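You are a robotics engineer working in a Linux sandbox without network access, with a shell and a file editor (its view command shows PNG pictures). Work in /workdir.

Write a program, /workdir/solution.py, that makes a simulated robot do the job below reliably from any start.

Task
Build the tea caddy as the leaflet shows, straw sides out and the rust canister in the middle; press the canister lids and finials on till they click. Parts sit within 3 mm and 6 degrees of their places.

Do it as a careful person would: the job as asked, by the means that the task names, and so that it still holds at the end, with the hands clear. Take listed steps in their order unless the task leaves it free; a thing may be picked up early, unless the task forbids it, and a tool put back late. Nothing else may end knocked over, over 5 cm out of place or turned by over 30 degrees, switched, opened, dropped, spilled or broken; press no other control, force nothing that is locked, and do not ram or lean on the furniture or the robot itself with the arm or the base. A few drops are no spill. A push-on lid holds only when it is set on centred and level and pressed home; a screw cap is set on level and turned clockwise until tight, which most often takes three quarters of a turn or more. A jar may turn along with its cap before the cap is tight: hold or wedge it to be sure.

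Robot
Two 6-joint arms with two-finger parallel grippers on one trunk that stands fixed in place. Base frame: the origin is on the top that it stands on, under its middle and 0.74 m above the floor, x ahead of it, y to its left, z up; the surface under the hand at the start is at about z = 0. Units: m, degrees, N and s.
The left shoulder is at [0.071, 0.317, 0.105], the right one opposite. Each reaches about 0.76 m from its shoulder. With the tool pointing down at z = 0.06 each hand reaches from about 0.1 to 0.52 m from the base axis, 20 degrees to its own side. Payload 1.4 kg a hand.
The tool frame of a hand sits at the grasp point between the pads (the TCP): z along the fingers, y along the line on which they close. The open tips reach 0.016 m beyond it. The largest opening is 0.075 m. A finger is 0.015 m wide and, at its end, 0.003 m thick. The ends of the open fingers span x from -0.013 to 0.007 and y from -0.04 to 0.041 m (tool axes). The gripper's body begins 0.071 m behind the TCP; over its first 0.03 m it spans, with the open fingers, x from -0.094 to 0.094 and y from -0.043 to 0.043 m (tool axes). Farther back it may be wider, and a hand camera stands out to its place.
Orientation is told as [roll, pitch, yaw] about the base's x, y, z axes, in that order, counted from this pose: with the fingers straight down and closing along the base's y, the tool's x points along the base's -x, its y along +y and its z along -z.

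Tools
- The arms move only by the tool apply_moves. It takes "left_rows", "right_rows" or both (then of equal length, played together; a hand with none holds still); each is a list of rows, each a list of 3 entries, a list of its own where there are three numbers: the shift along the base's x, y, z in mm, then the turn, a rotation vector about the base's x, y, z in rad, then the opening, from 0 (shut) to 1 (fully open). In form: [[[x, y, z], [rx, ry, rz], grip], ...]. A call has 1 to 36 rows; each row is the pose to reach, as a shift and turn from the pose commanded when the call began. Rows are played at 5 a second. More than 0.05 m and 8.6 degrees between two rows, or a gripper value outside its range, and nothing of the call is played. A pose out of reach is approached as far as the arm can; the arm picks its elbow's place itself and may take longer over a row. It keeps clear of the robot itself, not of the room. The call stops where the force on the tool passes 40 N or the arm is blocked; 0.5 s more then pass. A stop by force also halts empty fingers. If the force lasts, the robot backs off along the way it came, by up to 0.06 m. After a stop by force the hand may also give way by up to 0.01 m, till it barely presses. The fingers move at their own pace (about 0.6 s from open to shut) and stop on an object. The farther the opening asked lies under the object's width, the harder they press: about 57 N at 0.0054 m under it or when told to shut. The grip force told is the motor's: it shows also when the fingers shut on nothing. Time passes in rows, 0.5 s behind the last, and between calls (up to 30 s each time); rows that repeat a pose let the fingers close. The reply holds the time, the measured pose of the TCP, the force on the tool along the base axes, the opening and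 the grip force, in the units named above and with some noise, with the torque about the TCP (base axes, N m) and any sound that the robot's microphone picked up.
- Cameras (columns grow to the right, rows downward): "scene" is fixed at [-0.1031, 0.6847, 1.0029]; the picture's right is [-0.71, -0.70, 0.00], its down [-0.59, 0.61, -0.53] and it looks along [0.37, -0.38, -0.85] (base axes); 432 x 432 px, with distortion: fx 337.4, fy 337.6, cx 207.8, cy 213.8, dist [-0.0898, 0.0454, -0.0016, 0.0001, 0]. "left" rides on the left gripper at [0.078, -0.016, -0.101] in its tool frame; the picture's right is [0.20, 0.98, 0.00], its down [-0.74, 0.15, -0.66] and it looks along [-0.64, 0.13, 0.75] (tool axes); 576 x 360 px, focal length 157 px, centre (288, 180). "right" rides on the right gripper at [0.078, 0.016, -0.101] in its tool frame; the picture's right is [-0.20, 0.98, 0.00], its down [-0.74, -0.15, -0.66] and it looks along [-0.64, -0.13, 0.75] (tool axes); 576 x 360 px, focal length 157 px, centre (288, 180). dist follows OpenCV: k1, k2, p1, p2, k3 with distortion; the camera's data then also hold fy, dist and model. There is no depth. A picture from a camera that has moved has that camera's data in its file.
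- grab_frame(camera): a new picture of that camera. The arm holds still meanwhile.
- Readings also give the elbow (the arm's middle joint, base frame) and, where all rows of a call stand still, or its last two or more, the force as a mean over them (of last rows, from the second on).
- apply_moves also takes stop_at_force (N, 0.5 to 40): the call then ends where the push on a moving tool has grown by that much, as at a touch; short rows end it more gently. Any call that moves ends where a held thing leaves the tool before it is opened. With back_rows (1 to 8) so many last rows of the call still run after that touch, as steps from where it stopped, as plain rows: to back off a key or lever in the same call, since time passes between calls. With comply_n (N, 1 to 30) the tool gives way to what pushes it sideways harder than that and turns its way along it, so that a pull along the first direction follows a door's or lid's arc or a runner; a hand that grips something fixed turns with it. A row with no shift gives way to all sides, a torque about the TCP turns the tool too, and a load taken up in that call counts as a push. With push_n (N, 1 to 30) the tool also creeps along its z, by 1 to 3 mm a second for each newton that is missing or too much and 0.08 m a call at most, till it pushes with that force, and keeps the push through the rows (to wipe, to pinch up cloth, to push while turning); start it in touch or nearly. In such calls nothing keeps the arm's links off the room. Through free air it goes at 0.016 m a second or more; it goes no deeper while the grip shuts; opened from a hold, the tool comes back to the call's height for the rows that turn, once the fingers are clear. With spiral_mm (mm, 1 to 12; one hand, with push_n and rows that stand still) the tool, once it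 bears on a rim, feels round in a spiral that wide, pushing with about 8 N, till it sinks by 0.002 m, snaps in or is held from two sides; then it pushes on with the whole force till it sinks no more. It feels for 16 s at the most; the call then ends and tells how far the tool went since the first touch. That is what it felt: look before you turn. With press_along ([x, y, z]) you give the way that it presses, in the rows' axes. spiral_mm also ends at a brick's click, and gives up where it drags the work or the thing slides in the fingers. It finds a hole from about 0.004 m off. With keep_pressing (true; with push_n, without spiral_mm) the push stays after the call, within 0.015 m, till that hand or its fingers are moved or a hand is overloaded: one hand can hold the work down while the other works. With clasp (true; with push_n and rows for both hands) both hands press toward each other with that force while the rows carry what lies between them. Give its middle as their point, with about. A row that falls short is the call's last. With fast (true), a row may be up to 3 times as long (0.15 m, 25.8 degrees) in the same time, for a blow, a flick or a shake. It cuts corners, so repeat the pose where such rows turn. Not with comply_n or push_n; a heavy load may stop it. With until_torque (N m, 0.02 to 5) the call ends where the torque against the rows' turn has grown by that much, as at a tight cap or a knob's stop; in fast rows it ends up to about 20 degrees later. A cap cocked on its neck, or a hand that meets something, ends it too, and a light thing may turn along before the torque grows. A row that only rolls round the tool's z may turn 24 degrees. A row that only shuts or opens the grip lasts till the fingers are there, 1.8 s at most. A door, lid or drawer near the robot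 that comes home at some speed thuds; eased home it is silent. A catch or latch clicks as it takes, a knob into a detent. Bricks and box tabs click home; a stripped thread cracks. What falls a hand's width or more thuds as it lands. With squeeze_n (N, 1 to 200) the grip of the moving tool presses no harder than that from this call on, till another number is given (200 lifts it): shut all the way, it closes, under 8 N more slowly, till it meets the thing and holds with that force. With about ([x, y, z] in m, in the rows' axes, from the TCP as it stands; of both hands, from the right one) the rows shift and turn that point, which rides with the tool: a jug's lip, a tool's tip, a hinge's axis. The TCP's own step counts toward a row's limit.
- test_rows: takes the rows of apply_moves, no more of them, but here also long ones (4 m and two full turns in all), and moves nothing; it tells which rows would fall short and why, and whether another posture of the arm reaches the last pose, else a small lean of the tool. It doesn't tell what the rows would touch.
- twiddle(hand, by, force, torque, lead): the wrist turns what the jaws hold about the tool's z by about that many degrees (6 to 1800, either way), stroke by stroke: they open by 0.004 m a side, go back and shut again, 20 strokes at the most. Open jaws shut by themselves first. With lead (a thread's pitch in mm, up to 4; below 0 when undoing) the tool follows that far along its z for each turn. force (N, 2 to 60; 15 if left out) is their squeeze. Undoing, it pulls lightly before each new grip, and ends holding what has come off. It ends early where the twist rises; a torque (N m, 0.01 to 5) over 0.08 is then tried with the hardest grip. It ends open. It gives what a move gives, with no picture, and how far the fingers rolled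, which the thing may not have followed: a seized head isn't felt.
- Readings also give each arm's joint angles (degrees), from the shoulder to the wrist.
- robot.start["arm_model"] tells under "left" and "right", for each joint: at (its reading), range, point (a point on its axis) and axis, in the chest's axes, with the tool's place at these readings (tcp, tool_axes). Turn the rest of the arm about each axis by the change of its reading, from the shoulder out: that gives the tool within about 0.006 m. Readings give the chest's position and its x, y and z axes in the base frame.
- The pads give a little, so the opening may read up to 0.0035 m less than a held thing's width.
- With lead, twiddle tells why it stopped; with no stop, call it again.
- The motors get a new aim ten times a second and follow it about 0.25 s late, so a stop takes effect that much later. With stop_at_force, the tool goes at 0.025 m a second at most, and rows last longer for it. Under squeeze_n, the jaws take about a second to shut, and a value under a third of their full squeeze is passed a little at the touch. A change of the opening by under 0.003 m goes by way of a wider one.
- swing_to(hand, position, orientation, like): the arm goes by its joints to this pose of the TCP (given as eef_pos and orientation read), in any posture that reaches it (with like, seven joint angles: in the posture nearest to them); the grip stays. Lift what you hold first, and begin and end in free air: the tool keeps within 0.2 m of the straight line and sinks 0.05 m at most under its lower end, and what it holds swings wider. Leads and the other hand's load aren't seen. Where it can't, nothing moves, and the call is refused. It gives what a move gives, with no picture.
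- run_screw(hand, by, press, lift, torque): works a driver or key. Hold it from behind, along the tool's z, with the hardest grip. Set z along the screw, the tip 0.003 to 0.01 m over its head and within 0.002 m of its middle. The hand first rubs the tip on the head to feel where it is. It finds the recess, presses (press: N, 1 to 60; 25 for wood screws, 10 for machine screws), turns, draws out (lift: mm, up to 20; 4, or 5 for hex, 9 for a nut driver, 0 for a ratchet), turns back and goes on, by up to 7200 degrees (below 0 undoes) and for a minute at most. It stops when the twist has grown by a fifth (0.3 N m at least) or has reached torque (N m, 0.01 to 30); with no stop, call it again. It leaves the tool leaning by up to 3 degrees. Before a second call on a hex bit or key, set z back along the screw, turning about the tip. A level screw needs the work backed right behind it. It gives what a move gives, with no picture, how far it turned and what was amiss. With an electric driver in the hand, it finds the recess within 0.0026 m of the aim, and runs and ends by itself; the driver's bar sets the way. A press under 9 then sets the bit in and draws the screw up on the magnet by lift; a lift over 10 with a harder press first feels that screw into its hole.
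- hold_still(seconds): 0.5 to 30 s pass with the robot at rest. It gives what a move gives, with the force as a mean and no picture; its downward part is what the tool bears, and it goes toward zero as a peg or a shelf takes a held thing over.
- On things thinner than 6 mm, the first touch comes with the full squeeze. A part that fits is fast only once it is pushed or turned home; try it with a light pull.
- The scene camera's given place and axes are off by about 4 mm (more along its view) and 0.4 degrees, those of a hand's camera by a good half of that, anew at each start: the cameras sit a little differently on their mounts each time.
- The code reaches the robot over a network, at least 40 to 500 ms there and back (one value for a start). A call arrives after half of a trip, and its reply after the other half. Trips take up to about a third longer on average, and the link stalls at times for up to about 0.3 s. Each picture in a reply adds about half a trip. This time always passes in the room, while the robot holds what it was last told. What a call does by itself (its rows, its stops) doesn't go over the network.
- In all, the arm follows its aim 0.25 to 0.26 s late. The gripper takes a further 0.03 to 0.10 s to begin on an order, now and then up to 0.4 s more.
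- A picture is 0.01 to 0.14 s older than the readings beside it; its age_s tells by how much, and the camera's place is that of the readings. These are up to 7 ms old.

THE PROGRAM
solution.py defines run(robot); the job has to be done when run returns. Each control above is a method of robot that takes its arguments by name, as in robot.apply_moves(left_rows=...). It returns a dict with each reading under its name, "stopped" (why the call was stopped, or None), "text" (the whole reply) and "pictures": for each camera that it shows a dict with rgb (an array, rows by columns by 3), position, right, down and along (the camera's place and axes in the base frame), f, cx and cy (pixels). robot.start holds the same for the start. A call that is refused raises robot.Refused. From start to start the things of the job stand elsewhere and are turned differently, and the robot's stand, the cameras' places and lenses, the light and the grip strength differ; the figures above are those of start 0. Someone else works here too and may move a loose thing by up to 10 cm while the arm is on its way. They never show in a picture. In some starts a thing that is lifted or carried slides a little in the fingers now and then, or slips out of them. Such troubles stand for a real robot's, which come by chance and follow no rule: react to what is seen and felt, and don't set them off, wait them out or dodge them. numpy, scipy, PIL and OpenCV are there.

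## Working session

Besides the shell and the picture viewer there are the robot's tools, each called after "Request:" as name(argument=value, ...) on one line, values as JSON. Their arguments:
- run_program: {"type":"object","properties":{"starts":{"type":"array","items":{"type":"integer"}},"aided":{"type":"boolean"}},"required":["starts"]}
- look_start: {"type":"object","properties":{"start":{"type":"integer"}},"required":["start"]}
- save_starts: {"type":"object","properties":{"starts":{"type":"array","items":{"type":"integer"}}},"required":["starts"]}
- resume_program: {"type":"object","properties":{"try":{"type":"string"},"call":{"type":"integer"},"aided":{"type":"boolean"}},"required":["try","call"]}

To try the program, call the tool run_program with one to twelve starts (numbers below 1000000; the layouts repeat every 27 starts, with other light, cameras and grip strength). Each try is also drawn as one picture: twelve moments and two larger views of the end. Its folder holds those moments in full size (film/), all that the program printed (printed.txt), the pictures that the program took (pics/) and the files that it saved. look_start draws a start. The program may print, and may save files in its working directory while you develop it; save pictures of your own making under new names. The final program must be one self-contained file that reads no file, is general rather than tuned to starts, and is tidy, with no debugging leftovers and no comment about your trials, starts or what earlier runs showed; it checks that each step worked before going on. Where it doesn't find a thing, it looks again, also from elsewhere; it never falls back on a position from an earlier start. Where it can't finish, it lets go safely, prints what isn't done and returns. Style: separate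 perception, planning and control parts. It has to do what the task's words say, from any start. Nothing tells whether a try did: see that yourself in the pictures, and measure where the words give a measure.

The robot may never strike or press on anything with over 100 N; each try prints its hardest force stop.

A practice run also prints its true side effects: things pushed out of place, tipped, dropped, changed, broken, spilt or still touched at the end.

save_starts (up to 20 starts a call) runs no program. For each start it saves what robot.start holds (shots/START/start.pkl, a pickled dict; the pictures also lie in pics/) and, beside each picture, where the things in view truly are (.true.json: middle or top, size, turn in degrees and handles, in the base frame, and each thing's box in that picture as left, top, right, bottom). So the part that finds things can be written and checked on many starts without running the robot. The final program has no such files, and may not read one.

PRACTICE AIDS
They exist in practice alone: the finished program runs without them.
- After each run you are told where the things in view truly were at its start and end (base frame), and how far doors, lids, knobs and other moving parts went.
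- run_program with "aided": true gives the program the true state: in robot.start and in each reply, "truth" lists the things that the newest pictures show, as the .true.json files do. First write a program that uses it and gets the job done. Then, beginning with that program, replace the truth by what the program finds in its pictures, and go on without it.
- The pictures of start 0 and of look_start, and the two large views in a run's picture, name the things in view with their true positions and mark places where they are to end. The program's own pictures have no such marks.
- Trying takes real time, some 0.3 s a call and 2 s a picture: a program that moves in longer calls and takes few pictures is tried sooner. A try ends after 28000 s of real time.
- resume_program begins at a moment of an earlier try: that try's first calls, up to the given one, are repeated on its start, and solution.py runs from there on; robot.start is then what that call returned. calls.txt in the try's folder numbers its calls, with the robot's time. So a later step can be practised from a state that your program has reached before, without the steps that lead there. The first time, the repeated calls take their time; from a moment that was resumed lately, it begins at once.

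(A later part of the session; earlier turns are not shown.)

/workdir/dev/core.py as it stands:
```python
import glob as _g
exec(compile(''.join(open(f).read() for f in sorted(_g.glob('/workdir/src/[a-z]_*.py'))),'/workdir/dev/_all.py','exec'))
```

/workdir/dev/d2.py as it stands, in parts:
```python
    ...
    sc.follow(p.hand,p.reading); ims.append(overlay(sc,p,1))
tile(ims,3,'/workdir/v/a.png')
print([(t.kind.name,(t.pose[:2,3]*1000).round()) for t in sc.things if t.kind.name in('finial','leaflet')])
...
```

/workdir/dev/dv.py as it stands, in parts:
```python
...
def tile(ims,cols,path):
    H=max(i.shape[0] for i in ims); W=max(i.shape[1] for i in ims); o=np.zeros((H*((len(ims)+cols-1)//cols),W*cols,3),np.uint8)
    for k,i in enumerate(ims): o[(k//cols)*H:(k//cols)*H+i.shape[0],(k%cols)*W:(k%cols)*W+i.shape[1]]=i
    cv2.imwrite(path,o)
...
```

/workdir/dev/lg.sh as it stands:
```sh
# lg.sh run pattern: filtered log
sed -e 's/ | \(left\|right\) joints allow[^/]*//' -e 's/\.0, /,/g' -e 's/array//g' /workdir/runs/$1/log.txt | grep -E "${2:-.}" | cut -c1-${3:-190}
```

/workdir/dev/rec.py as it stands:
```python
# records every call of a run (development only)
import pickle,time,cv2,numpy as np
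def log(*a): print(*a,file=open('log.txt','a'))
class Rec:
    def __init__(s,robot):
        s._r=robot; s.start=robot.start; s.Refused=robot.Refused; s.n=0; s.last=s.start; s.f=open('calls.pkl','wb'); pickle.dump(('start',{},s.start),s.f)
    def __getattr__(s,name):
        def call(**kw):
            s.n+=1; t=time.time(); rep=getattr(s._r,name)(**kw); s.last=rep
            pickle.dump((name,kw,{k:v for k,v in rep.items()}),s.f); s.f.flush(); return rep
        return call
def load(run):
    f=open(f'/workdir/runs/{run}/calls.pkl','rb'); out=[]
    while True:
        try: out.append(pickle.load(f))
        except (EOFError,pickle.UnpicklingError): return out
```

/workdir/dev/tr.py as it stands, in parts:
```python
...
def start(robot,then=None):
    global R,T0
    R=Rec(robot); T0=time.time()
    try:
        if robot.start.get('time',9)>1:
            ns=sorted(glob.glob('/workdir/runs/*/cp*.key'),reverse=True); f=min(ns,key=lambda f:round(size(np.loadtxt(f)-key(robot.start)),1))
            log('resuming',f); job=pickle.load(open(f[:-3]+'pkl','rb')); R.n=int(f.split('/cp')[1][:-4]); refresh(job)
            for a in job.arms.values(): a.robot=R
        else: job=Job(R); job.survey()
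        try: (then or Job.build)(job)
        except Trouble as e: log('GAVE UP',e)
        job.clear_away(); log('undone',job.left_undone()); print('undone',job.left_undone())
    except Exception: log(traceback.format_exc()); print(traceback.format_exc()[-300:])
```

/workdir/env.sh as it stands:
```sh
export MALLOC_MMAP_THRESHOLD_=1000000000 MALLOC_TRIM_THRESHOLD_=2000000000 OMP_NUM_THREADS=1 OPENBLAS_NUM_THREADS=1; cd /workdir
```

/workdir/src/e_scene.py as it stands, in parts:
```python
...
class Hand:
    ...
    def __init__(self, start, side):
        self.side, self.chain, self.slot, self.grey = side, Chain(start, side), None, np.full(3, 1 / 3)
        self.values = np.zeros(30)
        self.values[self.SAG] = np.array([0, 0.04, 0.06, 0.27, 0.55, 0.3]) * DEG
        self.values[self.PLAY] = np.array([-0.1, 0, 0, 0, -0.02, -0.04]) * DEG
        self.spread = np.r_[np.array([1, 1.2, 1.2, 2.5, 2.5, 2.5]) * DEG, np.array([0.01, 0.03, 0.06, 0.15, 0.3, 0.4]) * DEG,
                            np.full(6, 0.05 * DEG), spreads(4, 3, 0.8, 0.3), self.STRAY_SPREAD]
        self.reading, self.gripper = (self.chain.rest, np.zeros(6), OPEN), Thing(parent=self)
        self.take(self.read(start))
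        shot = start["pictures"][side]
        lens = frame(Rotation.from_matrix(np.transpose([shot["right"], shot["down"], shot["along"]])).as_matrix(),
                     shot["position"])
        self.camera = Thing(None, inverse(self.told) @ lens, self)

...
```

Request:
run_program(starts=[2,5,6,7,8,9])

```text
start 2: the program ran to its end; ended at 512 s after 283 calls; force stops 0; side effects: none; picture: runs/017_start2/film.png
truly, at the start (base frame, m): caddy plinth middle [0.224, 0.239, 0.048], turned -92.0 degrees; teal tea canister middle [0.319, 0.607, 0.021], turned 140.0 degrees; rust tea canister middle [0.424, 0.638, 0.021], turned 4.0 degrees; golden tea canister middle [0.544, 0.583, 0.021], turned 82.0 degrees; grooved post middle [0.283, 0.677, 0.03], turned 62.0 degrees; grooved post middle [0.506, 0.481, 0.03], turned -137.0 degrees; grooved post middle [0.434, 0.563, 0.03], turned 108.0 degrees; grooved post middle [0.499, 0.285, 0.03], turned -35.0 degrees; short straw panel middle [0.202, 0.408, 0.035], turned -67.0 degrees; short straw panel middle [0.239, 0.424, 0.035], turned -67.0 degrees; long straw panel middle [0.275, 0.44, 0.035], turned -67.0 degrees; long straw panel middle [0.312, 0.455, 0.035], turned -67.0 degrees; caddy collar middle [0.258, -0.034, 0.005], turned -120.0 degrees; sunburst lid middle [0.471, -0.024, 0.016], turned 50.0 degrees; canister lid middle [0.209, -0.214, 0.006], turned -51.0 degrees; canister lid middle [0.346, -0.23, 0.006], turned -23.0 degrees
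truly, at the end (base frame, m): caddy plinth middle [0.224, 0.239, 0.048], turned -92.0 degrees; teal tea canister middle [0.222, 0.192, 0.039], turned 31.0 degrees; rust tea canister middle [0.224, 0.239, 0.039], turned -119.0 degrees; grooved post middle [0.276, 0.317, 0.048], turned -2.0 degrees; grooved post middle [0.506, 0.481, 0.03], turned -137.0 degrees; grooved post middle [0.271, 0.157, 0.048], turned 88.0 degrees; grooved post middle [0.171, 0.161, 0.048], turned -92.0 degrees; short straw panel middle [0.202, 0.408, 0.035], turned -67.0 degrees; short straw panel middle [0.239, 0.424, 0.035], turned -67.0 degrees; long straw panel middle [0.275, 0.44, 0.035], turned -67.0 degrees; long straw panel middle [0.312, 0.455, 0.035], turned -67.0 degrees; caddy collar middle [0.258, -0.034, 0.005], turned -120.0 degrees; sunburst lid middle [0.471, -0.024, 0.016], turned 50.0 degrees; canister lid middle [0.222, 0.192, 0.061], turned -25.0 degrees; canister lid middle [0.224, 0.239, 0.061], turned 133.0 degrees; brass finial middle [0.524, 0.429, 0.012], turned -27.0 degrees
undone ['posts', 'panels', 'collar', 'finials', 'sunburst lid']

start 5: the program ran to its end; ended at 1587 s after 1253 calls; force stops 1, the hardest at 40 N; side effects: none; picture: runs/017_start5/film.png
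truly, at the start (base frame, m): caddy plinth middle [0.252, 0.211, 0.048], turned -11.0 degrees; teal tea canister middle [0.422, 0.485, 0.021], turned -99.0 degrees; rust tea canister middle [0.329, 0.62, 0.021], turned -10.0 degrees; golden tea canister middle [0.482, 0.417, 0.021], turned 8.0 degrees; grooved post middle [0.473, 0.659, 0.03], turned 111.0 degrees; grooved post middle [0.474, 0.243, 0.03], turned 161.0 degrees; grooved post middle [0.134, 0.422, 0.012], turned -52.0 degrees; grooved post middle [0.525, 0.626, 0.03], turned 56.0 degrees; short straw panel middle [0.216, 0.451, 0.035], turned -117.0 degrees; short straw panel middle [0.251, 0.432, 0.035], turned -117.0 degrees; long straw panel middle [0.287, 0.414, 0.035], turned -117.0 degrees; long straw panel middle [0.322, 0.395, 0.035], turned -117.0 degrees; caddy collar middle [0.223, -0.026, 0.005], turned -64.0 degrees; sunburst lid middle [0.45, -0.037, 0.016], turned -81.0 degrees; canister lid middle [0.465, -0.174, 0.006], turned 147.0 degrees; canister lid middle [0.578, -0.274, 0.006], turned -150.0 degrees
truly, at the end (base frame, m): caddy plinth middle [0.251, 0.211, 0.048], turned -11.0 degrees; teal tea canister middle [0.282, 0.186, 0.043], turned -178.0 degrees; rust tea canister middle [0.25, 0.212, 0.039], turned -99.0 degrees; golden tea canister middle [0.204, 0.221, 0.039], turned -21.0 degrees; grooved post middle [0.473, 0.659, 0.03], turned 111.0 degrees; grooved post middle [0.474, 0.243, 0.03], turned 161.0 degrees; grooved post middle [0.525, 0.626, 0.03], turned 56.0 degrees; short straw panel middle [0.251, 0.432, 0.035], turned -117.0 degrees; long straw panel middle [0.287, 0.414, 0.035], turned -117.0 degrees; long straw panel middle [0.322, 0.395, 0.035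], turned -117.0 degrees; caddy collar middle [0.223, -0.026, 0.005], turned -64.0 degrees; sunburst lid middle [0.45, -0.037, 0.016], turned -81.0 degrees; canister lid middle [0.204, 0.221, 0.061], turned -2.0 degrees; canister lid middle [0.343, 0.315, 0.006], turned -13.0 degrees; canister lid middle [0.282, 0.186, 0.065], turned -84.0 degrees; brass finial middle [0.408, 0.29, 0.012], turned -86.0 degrees
undone ['canister lids', 'posts', 'panels', 'collar', 'finials', 'sunburst lid']

start 6: the program ran to its end; ended at 2677 s after 914 calls; force stops 0; side effects: none; picture: runs/017_start6/film.png
truly, at the start (base frame, m): caddy plinth middle [0.318, 0.213, 0.048], turned -88.0 degrees; teal tea canister middle [0.525, 0.655, 0.021], turned -69.0 degrees; rust tea canister middle [0.436, 0.714, 0.021], turned 123.0 degrees; golden tea canister middle [0.45, 0.591, 0.021], turned 30.0 degrees; grooved post middle [0.28, 0.559, 0.03], turned 0.0 degrees; grooved post middle [0.145, 0.416, 0.03], turned 138.0 degrees; grooved post middle [0.425, 0.194, 0.03], turned -81.0 degrees; grooved post middle [0.27, 0.511, 0.03], turned -138.0 degrees; short straw panel middle [0.328, 0.483, 0.035], turned -107.0 degrees; short straw panel middle [0.367, 0.471, 0.035], turned -107.0 degrees; long straw panel middle [0.405, 0.459, 0.035], turned -107.0 degrees; long straw panel middle [0.443, 0.447, 0.035], turned -107.0 degrees; caddy collar middle [0.235, -0.024, 0.005], turned -95.0 degrees; sunburst lid middle [0.471, -0.099, 0.016], turned 146.0 degrees; canister lid middle [0.529, -0.247, 0.006], turned -149.0 degrees; canister lid middle [0.333, -0.186, 0.006], turned 70.0 degrees
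truly, at the end (base frame, m): caddy plinth middle [0.327, 0.36, 0.048], turned 22.0 degrees; teal tea canister middle [0.37, 0.378, 0.039], turned -41.0 degrees; rust tea canister middle [0.327, 0.361, 0.039], turned 123.0 degrees; grooved post middle [0.383, 0.436, 0.048], turned 20.0 degrees; grooved post middle [0.234, 0.377, 0.048], turned 21.0 degrees; grooved post middle [0.42, 0.343, 0.048], turned -69.0 degrees; short straw panel middle [0.288, 0.531, 0.035], turned -74.0 degrees; short straw panel middle [0.326, 0.542, 0.035], turned -74.0 degrees; long straw panel middle [0.392, 0.602, 0.035], turned -74.0 degrees; caddy collar middle [0.235, -0.024, 0.005], turned -95.0 degrees; canister lid middle [0.283, 0.343, 0.061], turned 51.0 degrees; canister lid middle [0.37, 0.378, 0.061], turned -156.0 degrees; canister lid middle [0.327, 0.361, 0.061], turned -26.0 degrees; brass finial middle [0.522, 0.578, 0.012], turned -150.0 degrees; thick pale wedge middle [0.295, -0.577, 0.009], turned 178.0 degrees; thin dark wedge middle [0.295, -0.647, 0.005], turned 2.0 degrees
undone ['panels', 'collar', 'finials', 'sunburst lid']

start 7: the program ran to its end; ended at 1073 s after 595 calls; force stops 0; side effects: none; picture: runs/017_start7/film.png
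truly, at the start (base frame, m): caddy plinth middle [0.355, 0.23, 0.048], turned -92.0 degrees; teal tea canister middle [0.178, 0.679, 0.021], turned 21.0 degrees; rust tea canister middle [0.523, 0.72, 0.021], turned -112.0 degrees; golden tea canister middle [0.418, 0.617, 0.021], turned -7.0 degrees; grooved post middle [0.247, 0.43, 0.03], turned 26.0 degrees; grooved post middle [0.27, 0.637, 0.03], turned -71.0 degrees; grooved post middle [0.541, 0.452, 0.03], turned 9.0 degrees; grooved post middle [0.209, 0.218, 0.03], turned -46.0 degrees; short straw panel middle [0.349, 0.485, 0.035], turned -102.0 degrees; short straw panel middle [0.388, 0.477, 0.035], turned -102.0 degrees; long straw panel middle [0.428, 0.469, 0.035], turned -102.0 degrees; long straw panel middle [0.467, 0.461, 0.035], turned -102.0 degrees; caddy collar middle [0.228, -0.042, 0.005], turned -109.0 degrees; sunburst lid middle [0.454, -0.012, 0.016], turned 94.0 degrees; canister lid middle [0.2, -0.251, 0.006], turned 28.0 degrees; canister lid middle [0.619, -0.052, 0.006], turned -126.0 degrees
truly, at the end (base frame, m): caddy plinth middle [0.356, 0.23, 0.048], turned -92.0 degrees; grooved post middle [0.308, 0.311, 0.048], turned 0.0 degrees; grooved post middle [0.403, 0.148, 0.048], turned -1.0 degrees; grooved post middle [0.303, 0.151, 0.048], turned -93.0 degrees; short straw panel middle [0.354, 0.15, 0.048], turned -2.0 degrees; long straw panel middle [0.306, 0.232, 0.048], turned -92.0 degrees; caddy collar middle [0.356, 0.23, 0.083], turned -92.0 degrees; sunburst lid middle [0.357, 0.23, 0.097], turned 88.0 degrees; brass finial middle [0.403, 0.148, 0.1], turned 101.0 degrees; brass finial middle [0.308, 0.312, 0.1], turned -167.0 degrees; brass finial middle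 [0.408, 0.308, 0.1], turned -57.0 degrees; brass finial middle [0.303, 0.152, 0.1], turned 83.0 degrees; thick pale wedge middle [0.295, -0.577, 0.009], turned 178.0 degrees; thin dark wedge middle [0.295, -0.647, 0.005], turned 2.0 degrees; thin dark wedge middle [0.295, -0.717, 0.005], turned -180.0 degrees; panel rack middle [0.408, 0.473, 0.009], turned -101.0 degrees
undone []

start 8: the program ran to its end; ended at 265 s after 58 calls; force stops 0; side effects: none; picture: runs/017_start8/film.png
truly, at the start (base frame, m): caddy plinth middle [0.221, 0.139, 0.048], turned -159.0 degrees; teal tea canister middle [0.477, 0.269, 0.021], turned 90.0 degrees; rust tea canister middle [0.276, 0.6, 0.021], turned -149.0 degrees; golden tea canister middle [0.488, 0.355, 0.021], turned -120.0 degrees; grooved post middle [0.327, 0.51, 0.03], turned -62.0 degrees; grooved post middle [0.193, 0.365, 0.03], turned -122.0 degrees; grooved post middle [0.454, 0.539, 0.03], turned -126.0 degrees; grooved post middle [0.455, 0.106, 0.03], turned -49.0 degrees; short straw panel middle [0.256, 0.36, 0.035], turned -87.0 degrees; short straw panel middle [0.296, 0.363, 0.035], turned -87.0 degrees; long straw panel middle [0.336, 0.365, 0.035], turned -87.0 degrees; long straw panel middle [0.376, 0.367, 0.035], turned -87.0 degrees; caddy collar middle [0.262, -0.133, 0.005], turned -84.0 degrees; sunburst lid middle [0.463, -0.052, 0.016], turned -93.0 degrees; canister lid middle [0.32, -0.286, 0.006], turned -22.0 degrees; canister lid middle [0.231, -0.297, 0.006], turned -106.0 degrees
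truly, at the end (base frame, m): caddy plinth middle [0.221, 0.139, 0.048], turned -159.0 degrees; teal tea canister middle [0.477, 0.269, 0.021], turned 90.0 degrees; rust tea canister middle [0.276, 0.6, 0.021], turned -149.0 degrees; golden tea canister middle [0.488, 0.355, 0.021], turned -120.0 degrees; grooved post middle [0.327, 0.51, 0.03], turned -62.0 degrees; grooved post middle [0.193, 0.365, 0.03], turned -122.0 degrees; grooved post middle [0.454, 0.539, 0.03], turned -126.0 degrees; grooved post middle [0.455, 0.106, 0.03], turned -49.0 degrees; short straw panel middle [0.256, 0.36, 0.035], turned -87.0 degrees; short straw panel middle [0.296, 0.363, 0.035], turned -87.0 degrees; long straw panel middle [0.336, 0.365, 0.035], turned -87.0 degrees; long straw panel middle [0.376, 0.367, 0.035], turned -87.0 degrees; caddy collar middle [0.262, -0.133, 0.005], turned -84.0 degrees; sunburst lid middle [0.463, -0.052, 0.016], turned -93.0 degrees; canister lid middle [0.32, -0.286, 0.006], turned -22.0 degrees; canister lid middle [0.231, -0.297, 0.006], turned -106.0 degrees
le "/workdir/dev/_all.py", line 1848, in survey
  File "/workdir/dev/_all.py", line 1833, in views_of
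  File "/workdir/dev/_all.py", line 1600, in ready
  File "/workdir/dev/_all.py", line 1594, in park
  File "/workdir/dev/_all.py", line 1500, in travel
core.Trouble: no clear way for the right arm

start 9: the program ran to its end; ended at 1391 s after 1014 calls; force stops 3, the hardest at 40 N; side effects: none; picture: runs/017_start9/film.png
truly, at the start (base frame, m): caddy plinth middle [0.307, 0.231, 0.048], turned -93.0 degrees; teal tea canister middle [0.427, 0.648, 0.021], turned -137.0 degrees; rust tea canister middle [0.21, 0.729, 0.021], turned 23.0 degrees; golden tea canister middle [0.266, 0.641, 0.021], turned -42.0 degrees; grooved post middle [0.426, 0.558, 0.03], turned 7.0 degrees; grooved post middle [0.501, 0.541, 0.03], turned 95.0 degrees; grooved post middle [0.552, 0.532, 0.03], turned -100.0 degrees; grooved post middle [0.155, 0.192, 0.03], turned 37.0 degrees; short straw panel middle [0.169, 0.465, 0.035], turned -92.0 degrees; short straw panel middle [0.209, 0.464, 0.035], turned -92.0 degrees; long straw panel middle [0.249, 0.462, 0.035], turned -92.0 degrees; long straw panel middle [0.289, 0.461, 0.035], turned -92.0 degrees; caddy collar middle [0.215, -0.045, 0.005], turned -151.0 degrees; sunburst lid middle [0.463, -0.041, 0.016], turned -176.0 degrees; canister lid middle [0.362, -0.193, 0.006], turned 134.0 degrees; canister lid middle [0.432, -0.152, 0.006], turned 179.0 degrees
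truly, at the end (base frame, m): caddy plinth middle [0.307, 0.231, 0.048], turned -93.0 degrees; teal tea canister middle [0.363, 0.4, 0.021], turned -147.0 degrees; rust tea canister middle [0.306, 0.273, 0.04], turned -12.0 degrees; golden tea canister middle [0.305, 0.32, 0.041], turned -78.0 degrees; grooved post middle [0.426, 0.558, 0.03], turned 7.0 degrees; grooved post middle [0.501, 0.541, 0.03], turned 95.0 degrees; grooved post middle [0.552, 0.532, 0.03], turned -100.0 degrees; grooved post middle [0.155, 0.192, 0.03], turned 37.0 degrees; short straw panel middle [0.169, 0.465, 0.035], turned -92.0 degrees; short straw panel middle [0.209, 0.464, 0.035], turned -92.0 degrees; long straw panel middle [0.249, 0.462, 0.035], turned -92.0 degrees; long straw panel middle [0.289, 0.461, 0.035], turned -92.0 degrees; caddy collar middle [0.215, -0.045, 0.005], turned -151.0 degrees; canister lid middle [0.363, 0.4, 0.043], turned -150.0 degrees; brass finial middle [0.429, 0.296, 0.012], turned -8.0 degrees; brass finial middle [0.423, 0.139, 0.012], turned -136.0 degrees
undone ['canister lids', 'posts', 'panels', 'collar', 'finials', 'sunburst lid']
```

```bash
cd /workdir; . ./env.sh; P="move|TROUBLE|found|shifted|slipped|skip|halted|looking|GAVE|Error"; for r in 2 8; do echo "--- $r"; bash dev/lg.sh 017_start$r "$P" 130 | uniq -c -f1 | tail -22; done; echo --- 6;  bash dev/lg.sh 017_start6 "$P" 130 | uniq -c -f1 | head -70
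```

```text
--- 2
      1 281 TROUBLE neither hand can bring the part to its place
      1 move None
      1 281 TROUBLE neither hand can bring the part to its place
      1 move None
      1 281 TROUBLE neither hand can bring the part to its place
      1 move None
      1 281 TROUBLE neither hand can bring the part to its place
      1 move None
      1 281 TROUBLE neither hand can bring the part to its place
      1 move None
      1 281 TROUBLE neither hand can bring the part to its place
      1 move None
      1 281 TROUBLE neither hand can bring the part to its place
      1 move None
      1 281 TROUBLE neither hand can bring the part to its place
      1 move None
      1 281 TROUBLE neither hand can bring the part to its place
      1 move None
      1 281 TROUBLE neither hand can bring the part to its place
      1 move None
      1 281 TROUBLE neither hand can bring the part to its place
      1 GAVE UP neither hand can bring the part to its place
--- 8
      1 26 looking again for ['collar', 'sunburst lid', 'canister lid', 'canister lid', 'canister lid', 'finial']
      3 36 looking again for ['collar', 'sunburst lid', 'canister lid', 'canister lid', 'canister lid']
--- 6
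      1 26 found 23
      1 move ('left', 'teal canister', ([530,650,  1.0]), 'to', ([316,165, 18.0]), '', 'cost 4.7 lean 35')
      1 move ('left', 'rust canister', ([441,711,  1.0]), 'to', ([315,212, 18.0]), '', 'cost 2.5 lean 25')
      1 move ('left', 'golden canister', ([454,587,  1.0]), 'to', ([314,259, 18.0]), '', 'cost 0.7 lean 5')
      1 move ('right', 'canister lid', ([ 322,-186,  -0.0]), 'to', ([316,164, 55.0]), '', 'cost 2.4 lean 25')
      1 move ('right', 'canister lid', ([ 517,-251,   0.0]), 'to', ([140,140,  0.0]), 'relay', 'cost 3.1 lean 5')
      1 move ('left', 'canister lid', ([139,139, -1.0]), 'to', ([314,259, 55.0]), '', 'cost 0.0 lean 0')
      1 move ('right', 'canister lid', ([ 426,-257,   0.0]), 'to', ([140,100,  0.0]), 'relay', 'cost 3.1 lean 0')
      1 move ('left', 'canister lid', ([141, 98,  0.0]), 'to', ([315,212, 55.0]), '', 'cost 0.0 lean 0')
      1 365 TROUBLE the canister lid does not go in
      1 move ('left', 'canister lid', ([279,380, -1.0]), 'to', ([315,212, 55.0]), '', 'cost 0.1 lean 0')
      1 move ('left', 'post', ([421,192,  0.0]), 'to', ([364,293, 18.0]), '', 'cost 0.1 lean 5')
      1 move ('left', 'post', ([283,558, -0.0]), 'to', ([264,291, 18.0]), '', 'cost 0.1 lean 5')
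      1 move ('left', 'post', ([271,511,  0.0]), 'to', ([266,131, 18.0]), '', 'cost 0.1 lean 5')
      1 481 slipped? True
      1 move ('left', 'post', ([145,418, -1.0]), 'to', ([366,132, 18.0]), '', 'cost 0.6 lean 10')
      1 move ('left', 'long panel', ([406,457,  5.0]), 'to', ([365,212, 18.0]), '', 'cost 0.7 lean 10')
      2 524 shifted? rack False
      1 524 TROUBLE the rack is not where it was
      1 535 halted stopped in row 12 (left hand): the held thing left the tool; the commanded pose is now the measured one False
      1 535 skip view the left arm was stopped on its way
      1 545 found again rack at [347.3 547.2   0.1] from [386.9 462.7]
      1 move ('left', 'long panel', ([367,553,  5.0]), 'to', ([265,211, 18.0]), '', 'cost 0.7 lean 5')
      2 560 shifted? plinth False
      1 560 TROUBLE the plinth is not where it was
      1 566 found again plinth at [327.1 362.2  -0.2] from [315.0 211.6]
      1 566 TROUBLE the long panel is held so that it cannot be put in
      1 move ('left', 'long panel', ([320,202,  3.0]), 'to', ([347,316, 18.0]), '', 'cost 0.1 lean 5')
      2 578 shifted? long panel False
      1 578 TROUBLE the long panel is not where it was
      8 618 TROUBLE the long panel is nowhere to be seen
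      1 GAVE UP the long panel is nowhere to be seen
```

```bash
cd /workdir; . ./env.sh; bash dev/lg.sh 017_start6 . 170 | awk '($1>=505 && $1<=580)' | head -60; cat dev/tx.py; cat /tmp/pl.txt | cut -c1-330
```

```text
506 lifted    err [0.0 0.0 0.0 0.0 0.0 0.0] F [ 0  0 -2] w 23.0 seen True 0.72/0.46/1/n162 in [ 6.9 -0.2 43.8] sd [0.7 0.6 0.6] pl None
508 above     err [0.0 0.0 0.0 0.0 0.0 0.0] F [-1  2  0] w 23.0 seen True 0.93/0.73/2/n162 in [ 7.0 -0.2 44.8] sd [0.5 0.2 0.4] pl True
511 entry     err [ 0.0  1.0 -1.4  0.2 -0.0  0.1] F [ 2 -2  0] w 23.0 seen True 0.86/0.67/0/n169 in [ 6.9 -0.2 44.7] sd [0.4 0.2 0.4] pl True
512 entry2    err [-0.3  0.3 -0.4 -0.1  0.2  0.1] F [-1 -1 -1] w 23.0
513 down 78.3 err [-0.1  0.8 -6.0  0.2 -0.1  0.1] F [3 0 1] w 23.0
514 entry2    err [-0.4 -0.5  0.7 -0.2  0.1  0.1] F [ 2 -2  0] w 23.0
515 down 56.3 err [-0.3  0.5 -5.0  0.1 -0.1 -0.0] F [ 6 -3  2] w 23.0
516 down 3    err [-0.6  0.2  3.9  0.3  0.3 -0.0] F [0 1 1] w 23.0
517 down -2   err [-0.5  0.4 -0.3  0.1  0.1 -0.1] F [2 0 2] w 23.0
518 press 0   err [-0.4  0.5 -0.2  0.2  0.1 -0.1] F [1 0 0] w 23.0
519 seated    err [-0.3  0.0 -0.1  0.2  0.1 -0.1] F [1 0 0] w 23.0 seen True 0.71/0.38/0/n76 in [ 7.0 -0.1 44.7] sd [0.4 0.2 0.4] pl True
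520 opened    err [0.0 0.0 0.0 0.0 0.0 0.0] F [ 1 -1  1] w 31.3
522 left      err [0.0 0.0 0.0 0.0 0.0 0.0] F [-3  1 -2] w 31.3 seen True 0.83/0.73/0/n107
522 off seat [ 0.1  0.5  0.1 -0.1 -0.3  0.2]
524 shifted? rack False
524 shifted? rack False
524 TROUBLE the rack is not where it was
535 halted stopped in row 12 (left hand): the held thing left the tool; the commanded pose is now the measured one False
535 skip view the left arm was stopped on its way
545 found again rack at [347.3 547.2   0.1] from [386.9 462.7]
547 above     err [0.0 0.0 0.0 0.0 0.0 0.0] F [4 3 2] w 18.9 seen True 0.53/0.44/3/n109 miss long panel
549 take      err [ 2.8 -4.1 -0.8 -1.8 -1.6  0.3] F [0 1 1] w 18.9 seen True 0.58/0.48/1/n122 miss long panel
553 take0     err [-0.9  0.4  3.0 -0.1 -0.1  0.1] F [1 1 2] w 18.9 seen False 0.41/0.36/1/n183 miss long panel,long panel
555 gripped   err [-0.4  1.3  1.0  0.2 -0.0  0.0] F [0 0 0] w 3.9
558 lifted    err [0.0 0.0 0.0 0.0 0.0 0.0] F [-1  0 -2] w 3.9 seen True 0.48/0.36/3/n108 in [ 2.8 -0.3 58.0] sd [0.4 0.8 0.5] pl False miss long panel
560 shifted? plinth False
560 shifted? plinth False
560 TROUBLE the plinth is not where it was
566 found again plinth at [327.1 362.2  -0.2] from [315.0 211.6]
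566 TROUBLE the long panel is held so that it cannot be put in
568 above     err [0.0 0.0 0.0 0.0 0.0 0.0] F [1 0 0] w 3.9 seen True 0.97/0.50/0/n100 in [ 2.3 -0.2 57.5] sd [1.2 0.4 0.9] pl False miss canister lid,post,teal canister,
572 press 0   err [ 0.3  1.5  2.7  0.2 -0.1 -0.0] F [-3  0 -2] w 3.9
573 seated    err [-0.1  2.3  2.9  0.1 -0.1 -0.1] F [-3  0 -2] w 3.9 seen True 0.95/0.45/0/n99 in [ 2.1 -0.2 57.6] sd [1.2 0.4 0.9] pl False miss plinth,canister lid,post
574 opened    err [0.0 0.0 0.0 0.0 0.0 0.0] F [2 0 0] w 12.1
576 left      err [0.0 0.0 0.0 0.0 0.0 0.0] F [ 0  0 -1] w 12.1 seen False 0.16/-0.14/30/n176 miss long panel,plinth,canister lid,post,post,teal canister,rust canister
576 off seat [-0.1  2.3  2.9  0.1 -0.1 -0.1]
578 shifted? long panel False
578 shifted? long panel False
578 TROUBLE the long panel is not where it was
import sys; from rec import load
C=load(sys.argv[1])
for n in map(int,sys.argv[2:]): print(n,C[n][0],C[n][2]['stopped'],[l for l in C[n][2]['text'].split('\n') if not l.startswith(('left_','right_','chest'))])
0 19 nisters l0:0 l10:0 l20:2|er lids l25:3 r25~:5 l0:0 (0)|posts l5:0 l5:0 l20:2 l50~:12 l10:0|panels l5:0 l5:1 l0:2 l5:3|collar l0:0|finials (2) (2) (2) (2)|rst lid l10:1
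1 13 nisters l0:0 l0:0 l0:0|er lids r20:2 r30:3 (0)|posts l5:0 l5:0 l10:0 l20:3|panels l5:0 l5:1 l0:2 l0~:5 l5:2|collar l0:0|finials (2) (2) (2) (2)|rst lid l20:2
2 11 nisters l0:0 l15:1 l25:3|er lids r15:1 r30:3 (0)|posts l5:0 l5:0 l10:0 l10:3|panels l0:0 l5:2 l5:2 l0:2|collar l0:0|finials (2) (2) (2) (2)|rst lid l20:2
3 15 nisters l10:0 l40:6 l0:0|er lids r30:3 r5~:3 l0:0 (0)|posts l5:0 l5:0 l5:0 l40:6|panels l0:0 l5:1 l0:2 l5~:5 l5:2|collar l0:0|finials (2) (2) (2) (2)|rst lid l30:4
4 11 nisters l15:1 l15:1 l0:0|er lids l30:3 r10~:4 l10:0 (0)|posts l5:0 l5:0 l5:0 l10:0|panels l0:1 l5:1 l5:2 l5:2|collar l0:0|finials (2) (2) (2) (2)|rst lid l30:3
5 27 nisters l0:0 l0:0 l5:0|er lids r30:3 r30:4 (0)|posts l5:0 l25:2 l30:4 l35~:10 l0:2|panels l0:0 l0:2 l0~:4 l0:1 l0~:6 l5:3|collar l0:0|finials (2) (2) (2) (2)|rst lid l10:1
6 21 nisters l30:4 l25:3 l10:1|er lids r25:2 r10~:3 l0:0 (0)|posts l5:0 l5:0 l5:0 l10:1|panels l5:0 l5:1 l0:2 l0~:5 l5:2|collar l0:0|finials (2) (2) (2) (2)|rst lid l30:4
7 37 nisters l0:0 l45:8 l0:1|er lids l25:3 r40:6 (0)|posts l5:0 l5:0 l5:1 l15:1|panels l5:1 l10:1 l5:2 l0~:5 l5:2|collar l0:0|finials (2) (2) (2) (2)|rst lid l10:1
8 15 nisters l0:0 l0:0 l0:0|er lids r5:0 r10:0 (0)|posts l5:0 l5:0 l5:0 l0:1|panels l5:0 l0:0 l0:2 l0:2|collar l5:0|finials (2) (2) (2) (2)|rst lid r20:2
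9 12 nisters l15:1 l5:0 l0:0|er lids r25:3 l30:3 (0)|posts l5:0 l10:0 l15:1 l25:3|panels l0:0 l5:1 l0:2 l0~:5 l0:2|collar l0:0|finials (2) (2) (2) (2)|rst lid l20:2
10 21 nisters l0:0 l5:0 l0:0|er lids l25:2 r0~:3 l5:0 r25~:5 l5:0|posts l5:0 l5:0 l10:0 l15:2|panels l0:0 l5:1 (2) (2)|collar l0:0|finials r30:5 (2) (2) (2)|rst lid l10:0
11 65 nisters l5:0 l15:1 l10:1|er lids r10~:3 l0:0 r10~:3 l0:0 (0)|posts l5:0 l10:1 l15:1 l25:2|panels l5:0 l0:0 l0:2 l5~:6 l5:2|collar l0:0|finials (2) (2) (2) (2)|rst lid l10:1
12 40 nisters l5:0 l25:2 l0:0|er lids l20:2 r30~:6 l0:0 (0)|posts l5:0 l10:0 l15:1 l60~:14 l5:0|panels l0:0 l0:1 l5:2 l5:3|collar l0:0|finials (2) (2) (2) (2)|rst lid l20:2
13 12 nisters l25:2 l10:1 l0:0|er lids l20:2 r0~:3 l0:0 (0)|posts l5:0 l5:0 l5:0 l15:1|panels l5:0 l5:1 l0:2 l0:3|collar l0:0|finials (2) (2) (2) (2)|rst lid l10:1
14 11 nisters l25:3 l0:0 l0:0|er lids l0:0 l30:3 (0)|posts l10:0 l10:0 l10:0 l25:3|panels l0:0 l0:1 l0:2 l0:3|collar l0:0|finials (2) (2) (2) (2)|rst lid l20:2
15 11 nisters l0:0 l0:0 l25:3|er lids l15:1 r25:3 (0)|posts l5:0 l10:0 l10:0 l20:3|panels l0:0 l0:2 l0:2 l5:4|collar l0:0|finials (2) (2) (2) (2)|rst lid l10:1
16 15 nisters l10:0 l0:0 l0:0|er lids l10:1 r0~:3 l0:0 (0)|posts l5:0 l5:0 l20:2 l40:6|panels l0:0 l0:0 l5:2 l5:2|collar l0:0|finials (2) (2) (2) (2)|rst lid l10:1
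17 20 nisters l30:3 l0:0 l0:0|er lids l10:1 r0~:3 l0:0 (0)|posts l5:0 l5:0 l10:0 l25:2|panels l0:0 l0:0 l5:2 l5:3|collar l0:0|finials (2) (2) (2) (2)|rst lid r0~:3 l0:0
18 28 nisters FAIL[inf|0] l55~:13 l0:0 l35~:6 l0:0|er lids l5:1 r20:2 (0)|posts l5:0 l5:0 l25:3 FAIL[inf|1]|panels l10:1 l10:2 l10:3 l10~:6 l5:2|collar l0:0|finials (2) (2) (2) (2)|rst lid l30:5
19 14 nisters l0:0 l0:0 l10:0|er lids r0~:3 l0:0 r0~:3 l0:0 (0)|posts l5:0 l5:0 l15:1 l15:1|panels l5:0 l0:2 l0:4 l20:5|collar l0:0|finials (2) (2) (2) (2)|rst lid l30:3
20 13 nisters l40:6 l0:0 l0:0|er lids l0:0 r15:1 (0)|posts l5:0 l5:0 l5:0 FAIL[inf|0]|panels l0:0 l5:1 l0:2 l5:4|collar l0:0|finials (2) (2) (2) (2)|rst lid l10:1
21 14 nisters l0:0 l25:4 l10:1|er lids l10:1 r30~:5 l0:0 (0)|posts l5:0 l5:0 l10:0 l10:0|panels l5:1 l5:1 l0:2 l0:3|collar l0:0|finials (2) (2) (2) (2)|rst lid l30:3
22 17 nisters l30:4 l0:0 l20:2|er lids l0:0 r0~:3 l0:0 (0)|posts l5:0 l5:0 l10:0 l15:1|panels l5:0 l0:2 l0:3 l20:5|collar l0:0|finials (2) (2) (2) (2)|rst lid l30:4
23 15 nisters l10:0 l35:5 l0:0|er lids l10:1 r15:2 (0)|posts l5:0 l5:0 l20:2 FAIL[inf|0]|panels l0:0 l5:1 l10:2 l5:3|collar l0:0|finials (2) (2) (2) (2)|rst lid l20:2
24 20 nisters l0:0 l5:0 l10:1|er lids r0~:3 l0:0 r35:5 (0)|posts l5:0 l5:0 l25:3 l30:4|panels l5:0 l5:1 l0:2 l0~:6 l0:3|collar l0:0|finials (2) (2) (2) (2)|rst lid l20:2
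25 23 nisters l10:1 l15:1 l0:0|er lids l0:0 r30:3 (0)|posts l5:0 l5:0 l10:0 l30~:8 l10:3|panels l0:0 l0:1 l0:2 l5:4|collar l0:0|finials (2) (2) (2) (2)|rst lid r10~:4 l0:0
26 29 nisters l5:0 l0:0 l5:0|er lids l0:0 l30:4 (0)|posts l5:0 l10:0 l20:2 l55~:14 l5:0|panels l0:0 l0:1 l0:2 l5:4|collar l0:0|finials (2) (2) (2) (2)|rst lid l10:0
```

```bash
cd /workdir; . ./env.sh; cat > dev/pv.py <<'E'
# pv.py run n n ... : raw pictures of calls, and the hand's path
from dv import *
from rec import load
C=load(sys.argv[1]); off=int(open(f'/workdir/runs/{sys.argv[1]}/log.txt').readline().split('/cp')[1].split('.')[0]) if 'resuming' in open(f'/workdir/runs/{sys.argv[1]}/log.txt').readline() else 0
ims=[]
for n in map(int,sys.argv[2:]):
    im=[*C[n-off][2]['pictures'].values()][0]['rgb'][::-1,::-1,::-1]; im=np.ascontiguousarray(((im/255.)**.75*255).astype(np.uint8)); cv2.putText(im,str(n),(3,14),0,.5,(0,255,255),1); ims.append(im)
tile(ims,3,'/workdir/v/a.png')
E
cat > dev/calls.py <<'E'
# calls.py run a b : one line for each call
from dv import *
from rec import load
np.set_printoptions(precision=0)
L=open(f'/workdir/runs/{sys.argv[1]}/log.txt').readline(); off=int(L.split('/cp')[1].split('.')[0]) if 'resuming' in L else 0
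C=load(sys.argv[1])
for n in range(int(sys.argv[2]),int(sys.argv[3])+1):
    nm,kw,r=C[n-off]
    if nm!='apply_moves': print(n,'look',kw['camera']); continue
    s='left' if 'left_rows' in kw else 'right'; I=lambda v,k=1:np.round(np.array(v)*k).astype(int).tolist()
    print(n,s[0],len(kw[s+'_rows']),I(r[s+'_eef_pos'],1000),I(r[s+'_orientation']),'J',I(np.array(r[s+'_joint angles'])[JOINTS]),'F',I(r[s+'_force']),'w',round(r[s+'_gripper_width']*1000,1),(r['stopped'] or '')[:70],[l for l in r['text'].split('\n') if l.startswith('heard')] or '')
E
python dev/calls.py 017_start6 520 546; python dev/pv.py 017_start6 522 524 528 532 537 545
```

```text
520 l 1 [370, 136, 63] [1, -8, 1] J [27, 21, 93, 59, 95, 28] F [1, -1, 1] w 31.3  
521 l 4 [370, 137, 92] [1, -8, 1] J [27, 20, 88, 66, 95, 28] F [-3, 1, -2] w 31.3  
522 look left
523 l 19 [417, 447, 152] [-5, -10, 74] J [-25, 22, 71, 76, 94, 47] F [1, -1, 9] w 23.0  
524 look left
525 l 10 [345, 498, 149] [-8, -42, 33] J [-40, -11, 117, 33, 78, -5] F [2, 0, 6] w 23.0  
526 look left
527 l 12 [332, 421, 149] [10, -46, 77] J [-6, 0, 104, 70, 137, 72] F [0, 2, 2] w 23.0  
528 look left
529 l 7 [366, 490, 152] [-3, -11, 81] J [-34, 18, 77, 76, 96, 46] F [3, -1, 2] w 23.0  
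530 look left
531 l 17 [387, 419, 163] [40, -24, -17] J [-4, -6, 112, 38, 120, -22] F [5, 3, 5] w 22.8  
532 look left
533 l 18 [385, 420, 153] [-1, -22, 100] J [-17, 15, 81, 81, 112, 82] F [-3, 1, -2] w 22.8  
534 look left
535 l 27 [350, 434, 148] [-2, -10, 40] J [-27, 11, 87, 72, 90, 13] F [3, 1, 1] w 18.9 stopped in row 12 (left hand): the held thing left the tool; the comma 
536 l 1 [349, 434, 152] [-2, -10, 39] J [-27, 11, 86, 74, 90, 13] F [-2, -1, -2] w 18.9  
537 l 19 [441, 53, 168] [25, -36, -88] J [32, 10, 93, 36, 78, -43] F [0, 1, 1] w 18.9  
538 look left
539 l 24 [442, 95, 174] [-16, 4, 81] J [23, 18, 75, 69, 90, 104] F [-6, 3, -4] w 18.9  
540 look left
541 l 19 [379, 568, 137] [-4, -6, 94] J [-44, 35, 56, 83, 93, 50] F [-1, -2, -1] w 18.9  
542 look left
543 l 2 [383, 567, 176] [-7, -9, 94] J [-43, 33, 49, 86, 93, 50] F [-5, -4, -4] w 18.9  
544 l 11 [375, 457, 146] [11, -49, 44] J [-14, -9, 118, 31, 123, 23] F [1, 1, 2] w 18.9  
545 look left
546 l 23 [367, 552, 130] [1, -7, -74] J [-36, 26, 70, 85, 83, -111] F [4, 3, 2] w 18.9  Traceback (most recent call last):
  File "/workdir/dev/pv.py", line 7, in <module>
    im=[*C[n-off][2]['pictures'].values()][0]['rgb'][::-1,::-1,::-1]; im=np.ascontiguousarray(((im/255.)**.75*255).astype(np.uint8)); cv2.putText(im,str(n),(3,14),0,.5,(0,255,255),1); ims.append(im)
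       ~~~~~~~~~~~~~~~~~~~~~~~~~~~~~~~~~~~^^^
IndexError: list index out of range
```

```bash
cd /workdir; . ./env.sh; P="move|TROUBLE|found|shifted|slipped|skip|halted|looking|GAVE|Error|off seat"; for r in 5 9; do echo "--- $r"; bash dev/lg.sh 017_start$r "$P" 130 | uniq -c -f1 | head -32; done; echo --- 2;  bash dev/lg.sh 017_start2 "move|found|looking" 130 | uniq | head -30; for r in 2 5 6 7 9; do echo $r $(grep -c stuck runs/017_start$r/log.txt); done
```

```text
--- 5
      1 26 found 23
      1 move ('left', 'teal canister', ([417,486, -0.0]), 'to', ([293,204, 18.0]), '', 'cost 0.0 lean 0')
      1 48 off seat [ 0.5 -0.4 -0.5  0.6  0.0  0.0]
      1 move ('left', 'rust canister', ([325,620,  0.0]), 'to', ([247,213, 18.0]), '', 'cost 0.0 lean 0')
      1 71 off seat [ 1.1 -0.2  1.0  0.3 -0.4 -0.0]
      1 move ('left', 'golden canister', ([476,418, -0.0]), 'to', ([201,223, 18.0]), '', 'cost 0.1 lean 5')
      1 98 off seat [ 0.4  0.9  0.1  0.5 -1.4 -0.1]
      1 move ('right', 'canister lid', ([ 458,-172,  -0.0]), 'to', ([200,222, 55.0]), '', 'cost 3.3 lean 25')
      1 127 off seat [ 0.9 -0.2 -1.0  1.1  0.2 -0.2]
      1 move ('right', 'canister lid', ([ 542,-113,  -0.0]), 'to', ([292,205, 55.0]), '', 'cost 3.9 lean 30')
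      1 155 TROUBLE out of the right arm's reach
      1 move ('left', 'canister lid', ([292,203, 55.0]), 'to', ([246,214, 55.0]), '', 'cost 0.0 lean 0')
      1 213 off seat [31.2 18.7  4.9  4.4 -7.5  0.0]
      1 move ('right', 'canister lid', ([ 570,-272,   0.0]), 'to', ([140,100,  0.0]), 'relay', 'cost 3.6 lean 15')
      1 237 off seat [-0.2 -1.4  0.3 -0.2  0.0  0.1]
      1 move ('left', 'canister lid', ([140, 99,  0.0]), 'to', ([291,205, 55.0]), '', 'cost 0.0 lean 0')
      1 290 halted stopped in row 7 (left hand): the force on the tool passed its limit at 40 N (the readings are from after the stop); th
      1 290 TROUBLE the left arm was stopped
      1 301 off seat [-1.9 -0.8 -0.4 -0.0 -0.0 -0.1]
      1 move ('left', 'canister lid', ([338,319, -0.0]), 'to', ([291,205, 55.0]), '', 'cost 0.0 lean 0')
      1 527 TROUBLE the canister lid does not go in
      1 538 off seat [-3.2 -1.4 -0.6  0.2 -0.1 -0.2]
      1 move ('left', 'canister lid', ([337,319, -1.0]), 'to', ([291,205, 55.0]), '', 'cost 0.0 lean 0')
      1 765 TROUBLE the canister lid does not go in
      1 776 off seat [-2.1 -0.9 -0.4  0.1  0.0 -0.2]
      1 move ('left', 'canister lid', ([338,319, -0.0]), 'to', ([291,205, 55.0]), '', 'cost 0.0 lean 0')
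      1 1002 TROUBLE the canister lid does not go in
      1 1013 off seat [-4.2  0.8  0.9 -0.1  0.4  0.0]
      1 move ('left', 'canister lid', ([336,321,  1.0]), 'to', ([290,205, 55.0]), '', 'cost 0.0 lean 0')
      1 1240 TROUBLE the canister lid does not go in
      1 GAVE UP the canister lid does not go in
      1 1251 off seat [-3.2 -2.7  0.4  0.0  0.2 -0.2]
--- 9
      1 26 found 23
      1 move ('left', 'teal canister', ([419,647,  0.0]), 'to', ([299,184, 18.0]), '', 'cost 0.9 lean 15')
      1 50 off seat [-1.0 -0.7 -1.3  0.4  0.5  0.1]
      1 move ('left', 'rust canister', ([203,727, -0.0]), 'to', ([301,231, 18.0]), '', 'cost 0.3 lean 5')
      1 75 off seat [-0.5 -0.0 -0.1  0.3 -0.4 -0.1]
      1 move ('left', 'golden canister', ([258,640, -1.0]), 'to', ([303,278, 18.0]), '', 'cost 0.1 lean 0')
      1 91 slipped? True
      1 146 off seat [-0.8  0.8  1.4  0.2  0.2 -0.1]
      1 move ('right', 'canister lid', ([ 578,-233,   1.0]), 'to', ([298,183, 55.0]), '', 'cost 3.0 lean 25')
      1 194 TROUBLE out of the right arm's reach
      1 move ('left', 'canister lid', ([298,182, 54.0]), 'to', ([302,277, 55.0]), '', 'cost 0.1 lean 0')
      1 214 halted stopped in row 8 (left hand): the force on the tool passed its limit at 40 N (the readings are from after the stop); th
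      1 214 TROUBLE the left arm was stopped
      1 225 off seat [ 0.6 -0.6 34.8  1.2 -3.2  0.4]
      1 move ('left', 'canister lid', ([361,399, 35.0]), 'to', ([298,183, 55.0]), '', 'cost 0.0 lean 0')
      1 465 TROUBLE the canister lid does not go in
      1 476 off seat [-7.2 -5.1 34.8  0.2 -1.3 -0.1]
      1 move ('left', 'canister lid', ([353,395, 35.0]), 'to', ([298,183, 55.0]), '', 'cost 0.0 lean 0')
      1 727 TROUBLE the canister lid does not go in
      1 731 halted stopped in row 3 (left hand): the force on the tool passed its limit at 40 N (the readings are from after the stop); th
      1 731 TROUBLE the left arm was stopped on its way
      1 742 off seat [-6.5 -1.9 34.3  0.6 -1.4  0.1]
      1 move ('left', 'canister lid', ([354,398, 34.0]), 'to', ([297,183, 55.0]), '', 'cost 0.0 lean 0')
      1 997 TROUBLE the canister lid does not go in
      1 1001 halted stopped in row 3 (left hand): the force on the tool passed its limit at 40 N (the readings are from after the stop); t
      1 1001 TROUBLE the left arm was stopped on its way
      1 1012 off seat [-2.9 -0.3 34.4  0.5 -2.5 -0.1]
      1 GAVE UP the left arm was stopped on its way
--- 2
26 found 23
move ('left', 'teal canister', ([339,589,  1.0]), 'to', ([229,179, 18.0]), '', 'cost 0.0 lean 0')
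move ('left', 'rust canister', ([444,617,  1.0]), 'to', ([233,226, 18.0]), '', 'cost 1.0 lean 15')
move ('left', 'golden canister', ([563,559,  1.0]), 'to', ([236,272, 18.0]), '', 'cost 3.6 lean 30')
move ('left', 'canister lid', ([ 204,-225,  -0.0]), 'to', ([230,179, 55.0]), '', 'cost 1.5 lean 20')
move ('right', 'canister lid', ([ 415,-208,   0.0]), 'to', ([232,226, 55.0]), '', 'cost 3.5 lean 30')
move ('right', 'canister lid', ([ 340,-246,   0.0]), 'to', ([140, 20,  0.0]), 'relay', 'cost 3.1 lean 0')
move ('left', 'canister lid', ([140, 19,  1.0]), 'to', ([235,273, 55.0]), '', 'cost 0.1 lean 0')
move ('left', 'post', ([306,660,  0.0]), 'to', ([287,302, 18.0]), '', 'cost 0.4 lean 10')
move ('left', 'post', ([452,542,  1.0]), 'to', ([277,142, 18.0]), '', 'cost 0.4 lean 10')
move ('left', 'post', ([508,263,  0.0]), 'to', ([177,149, 18.0]), '', 'cost 0.6 lean 10')
move None
2 1
5 90
6 22
7 0
9 8
```

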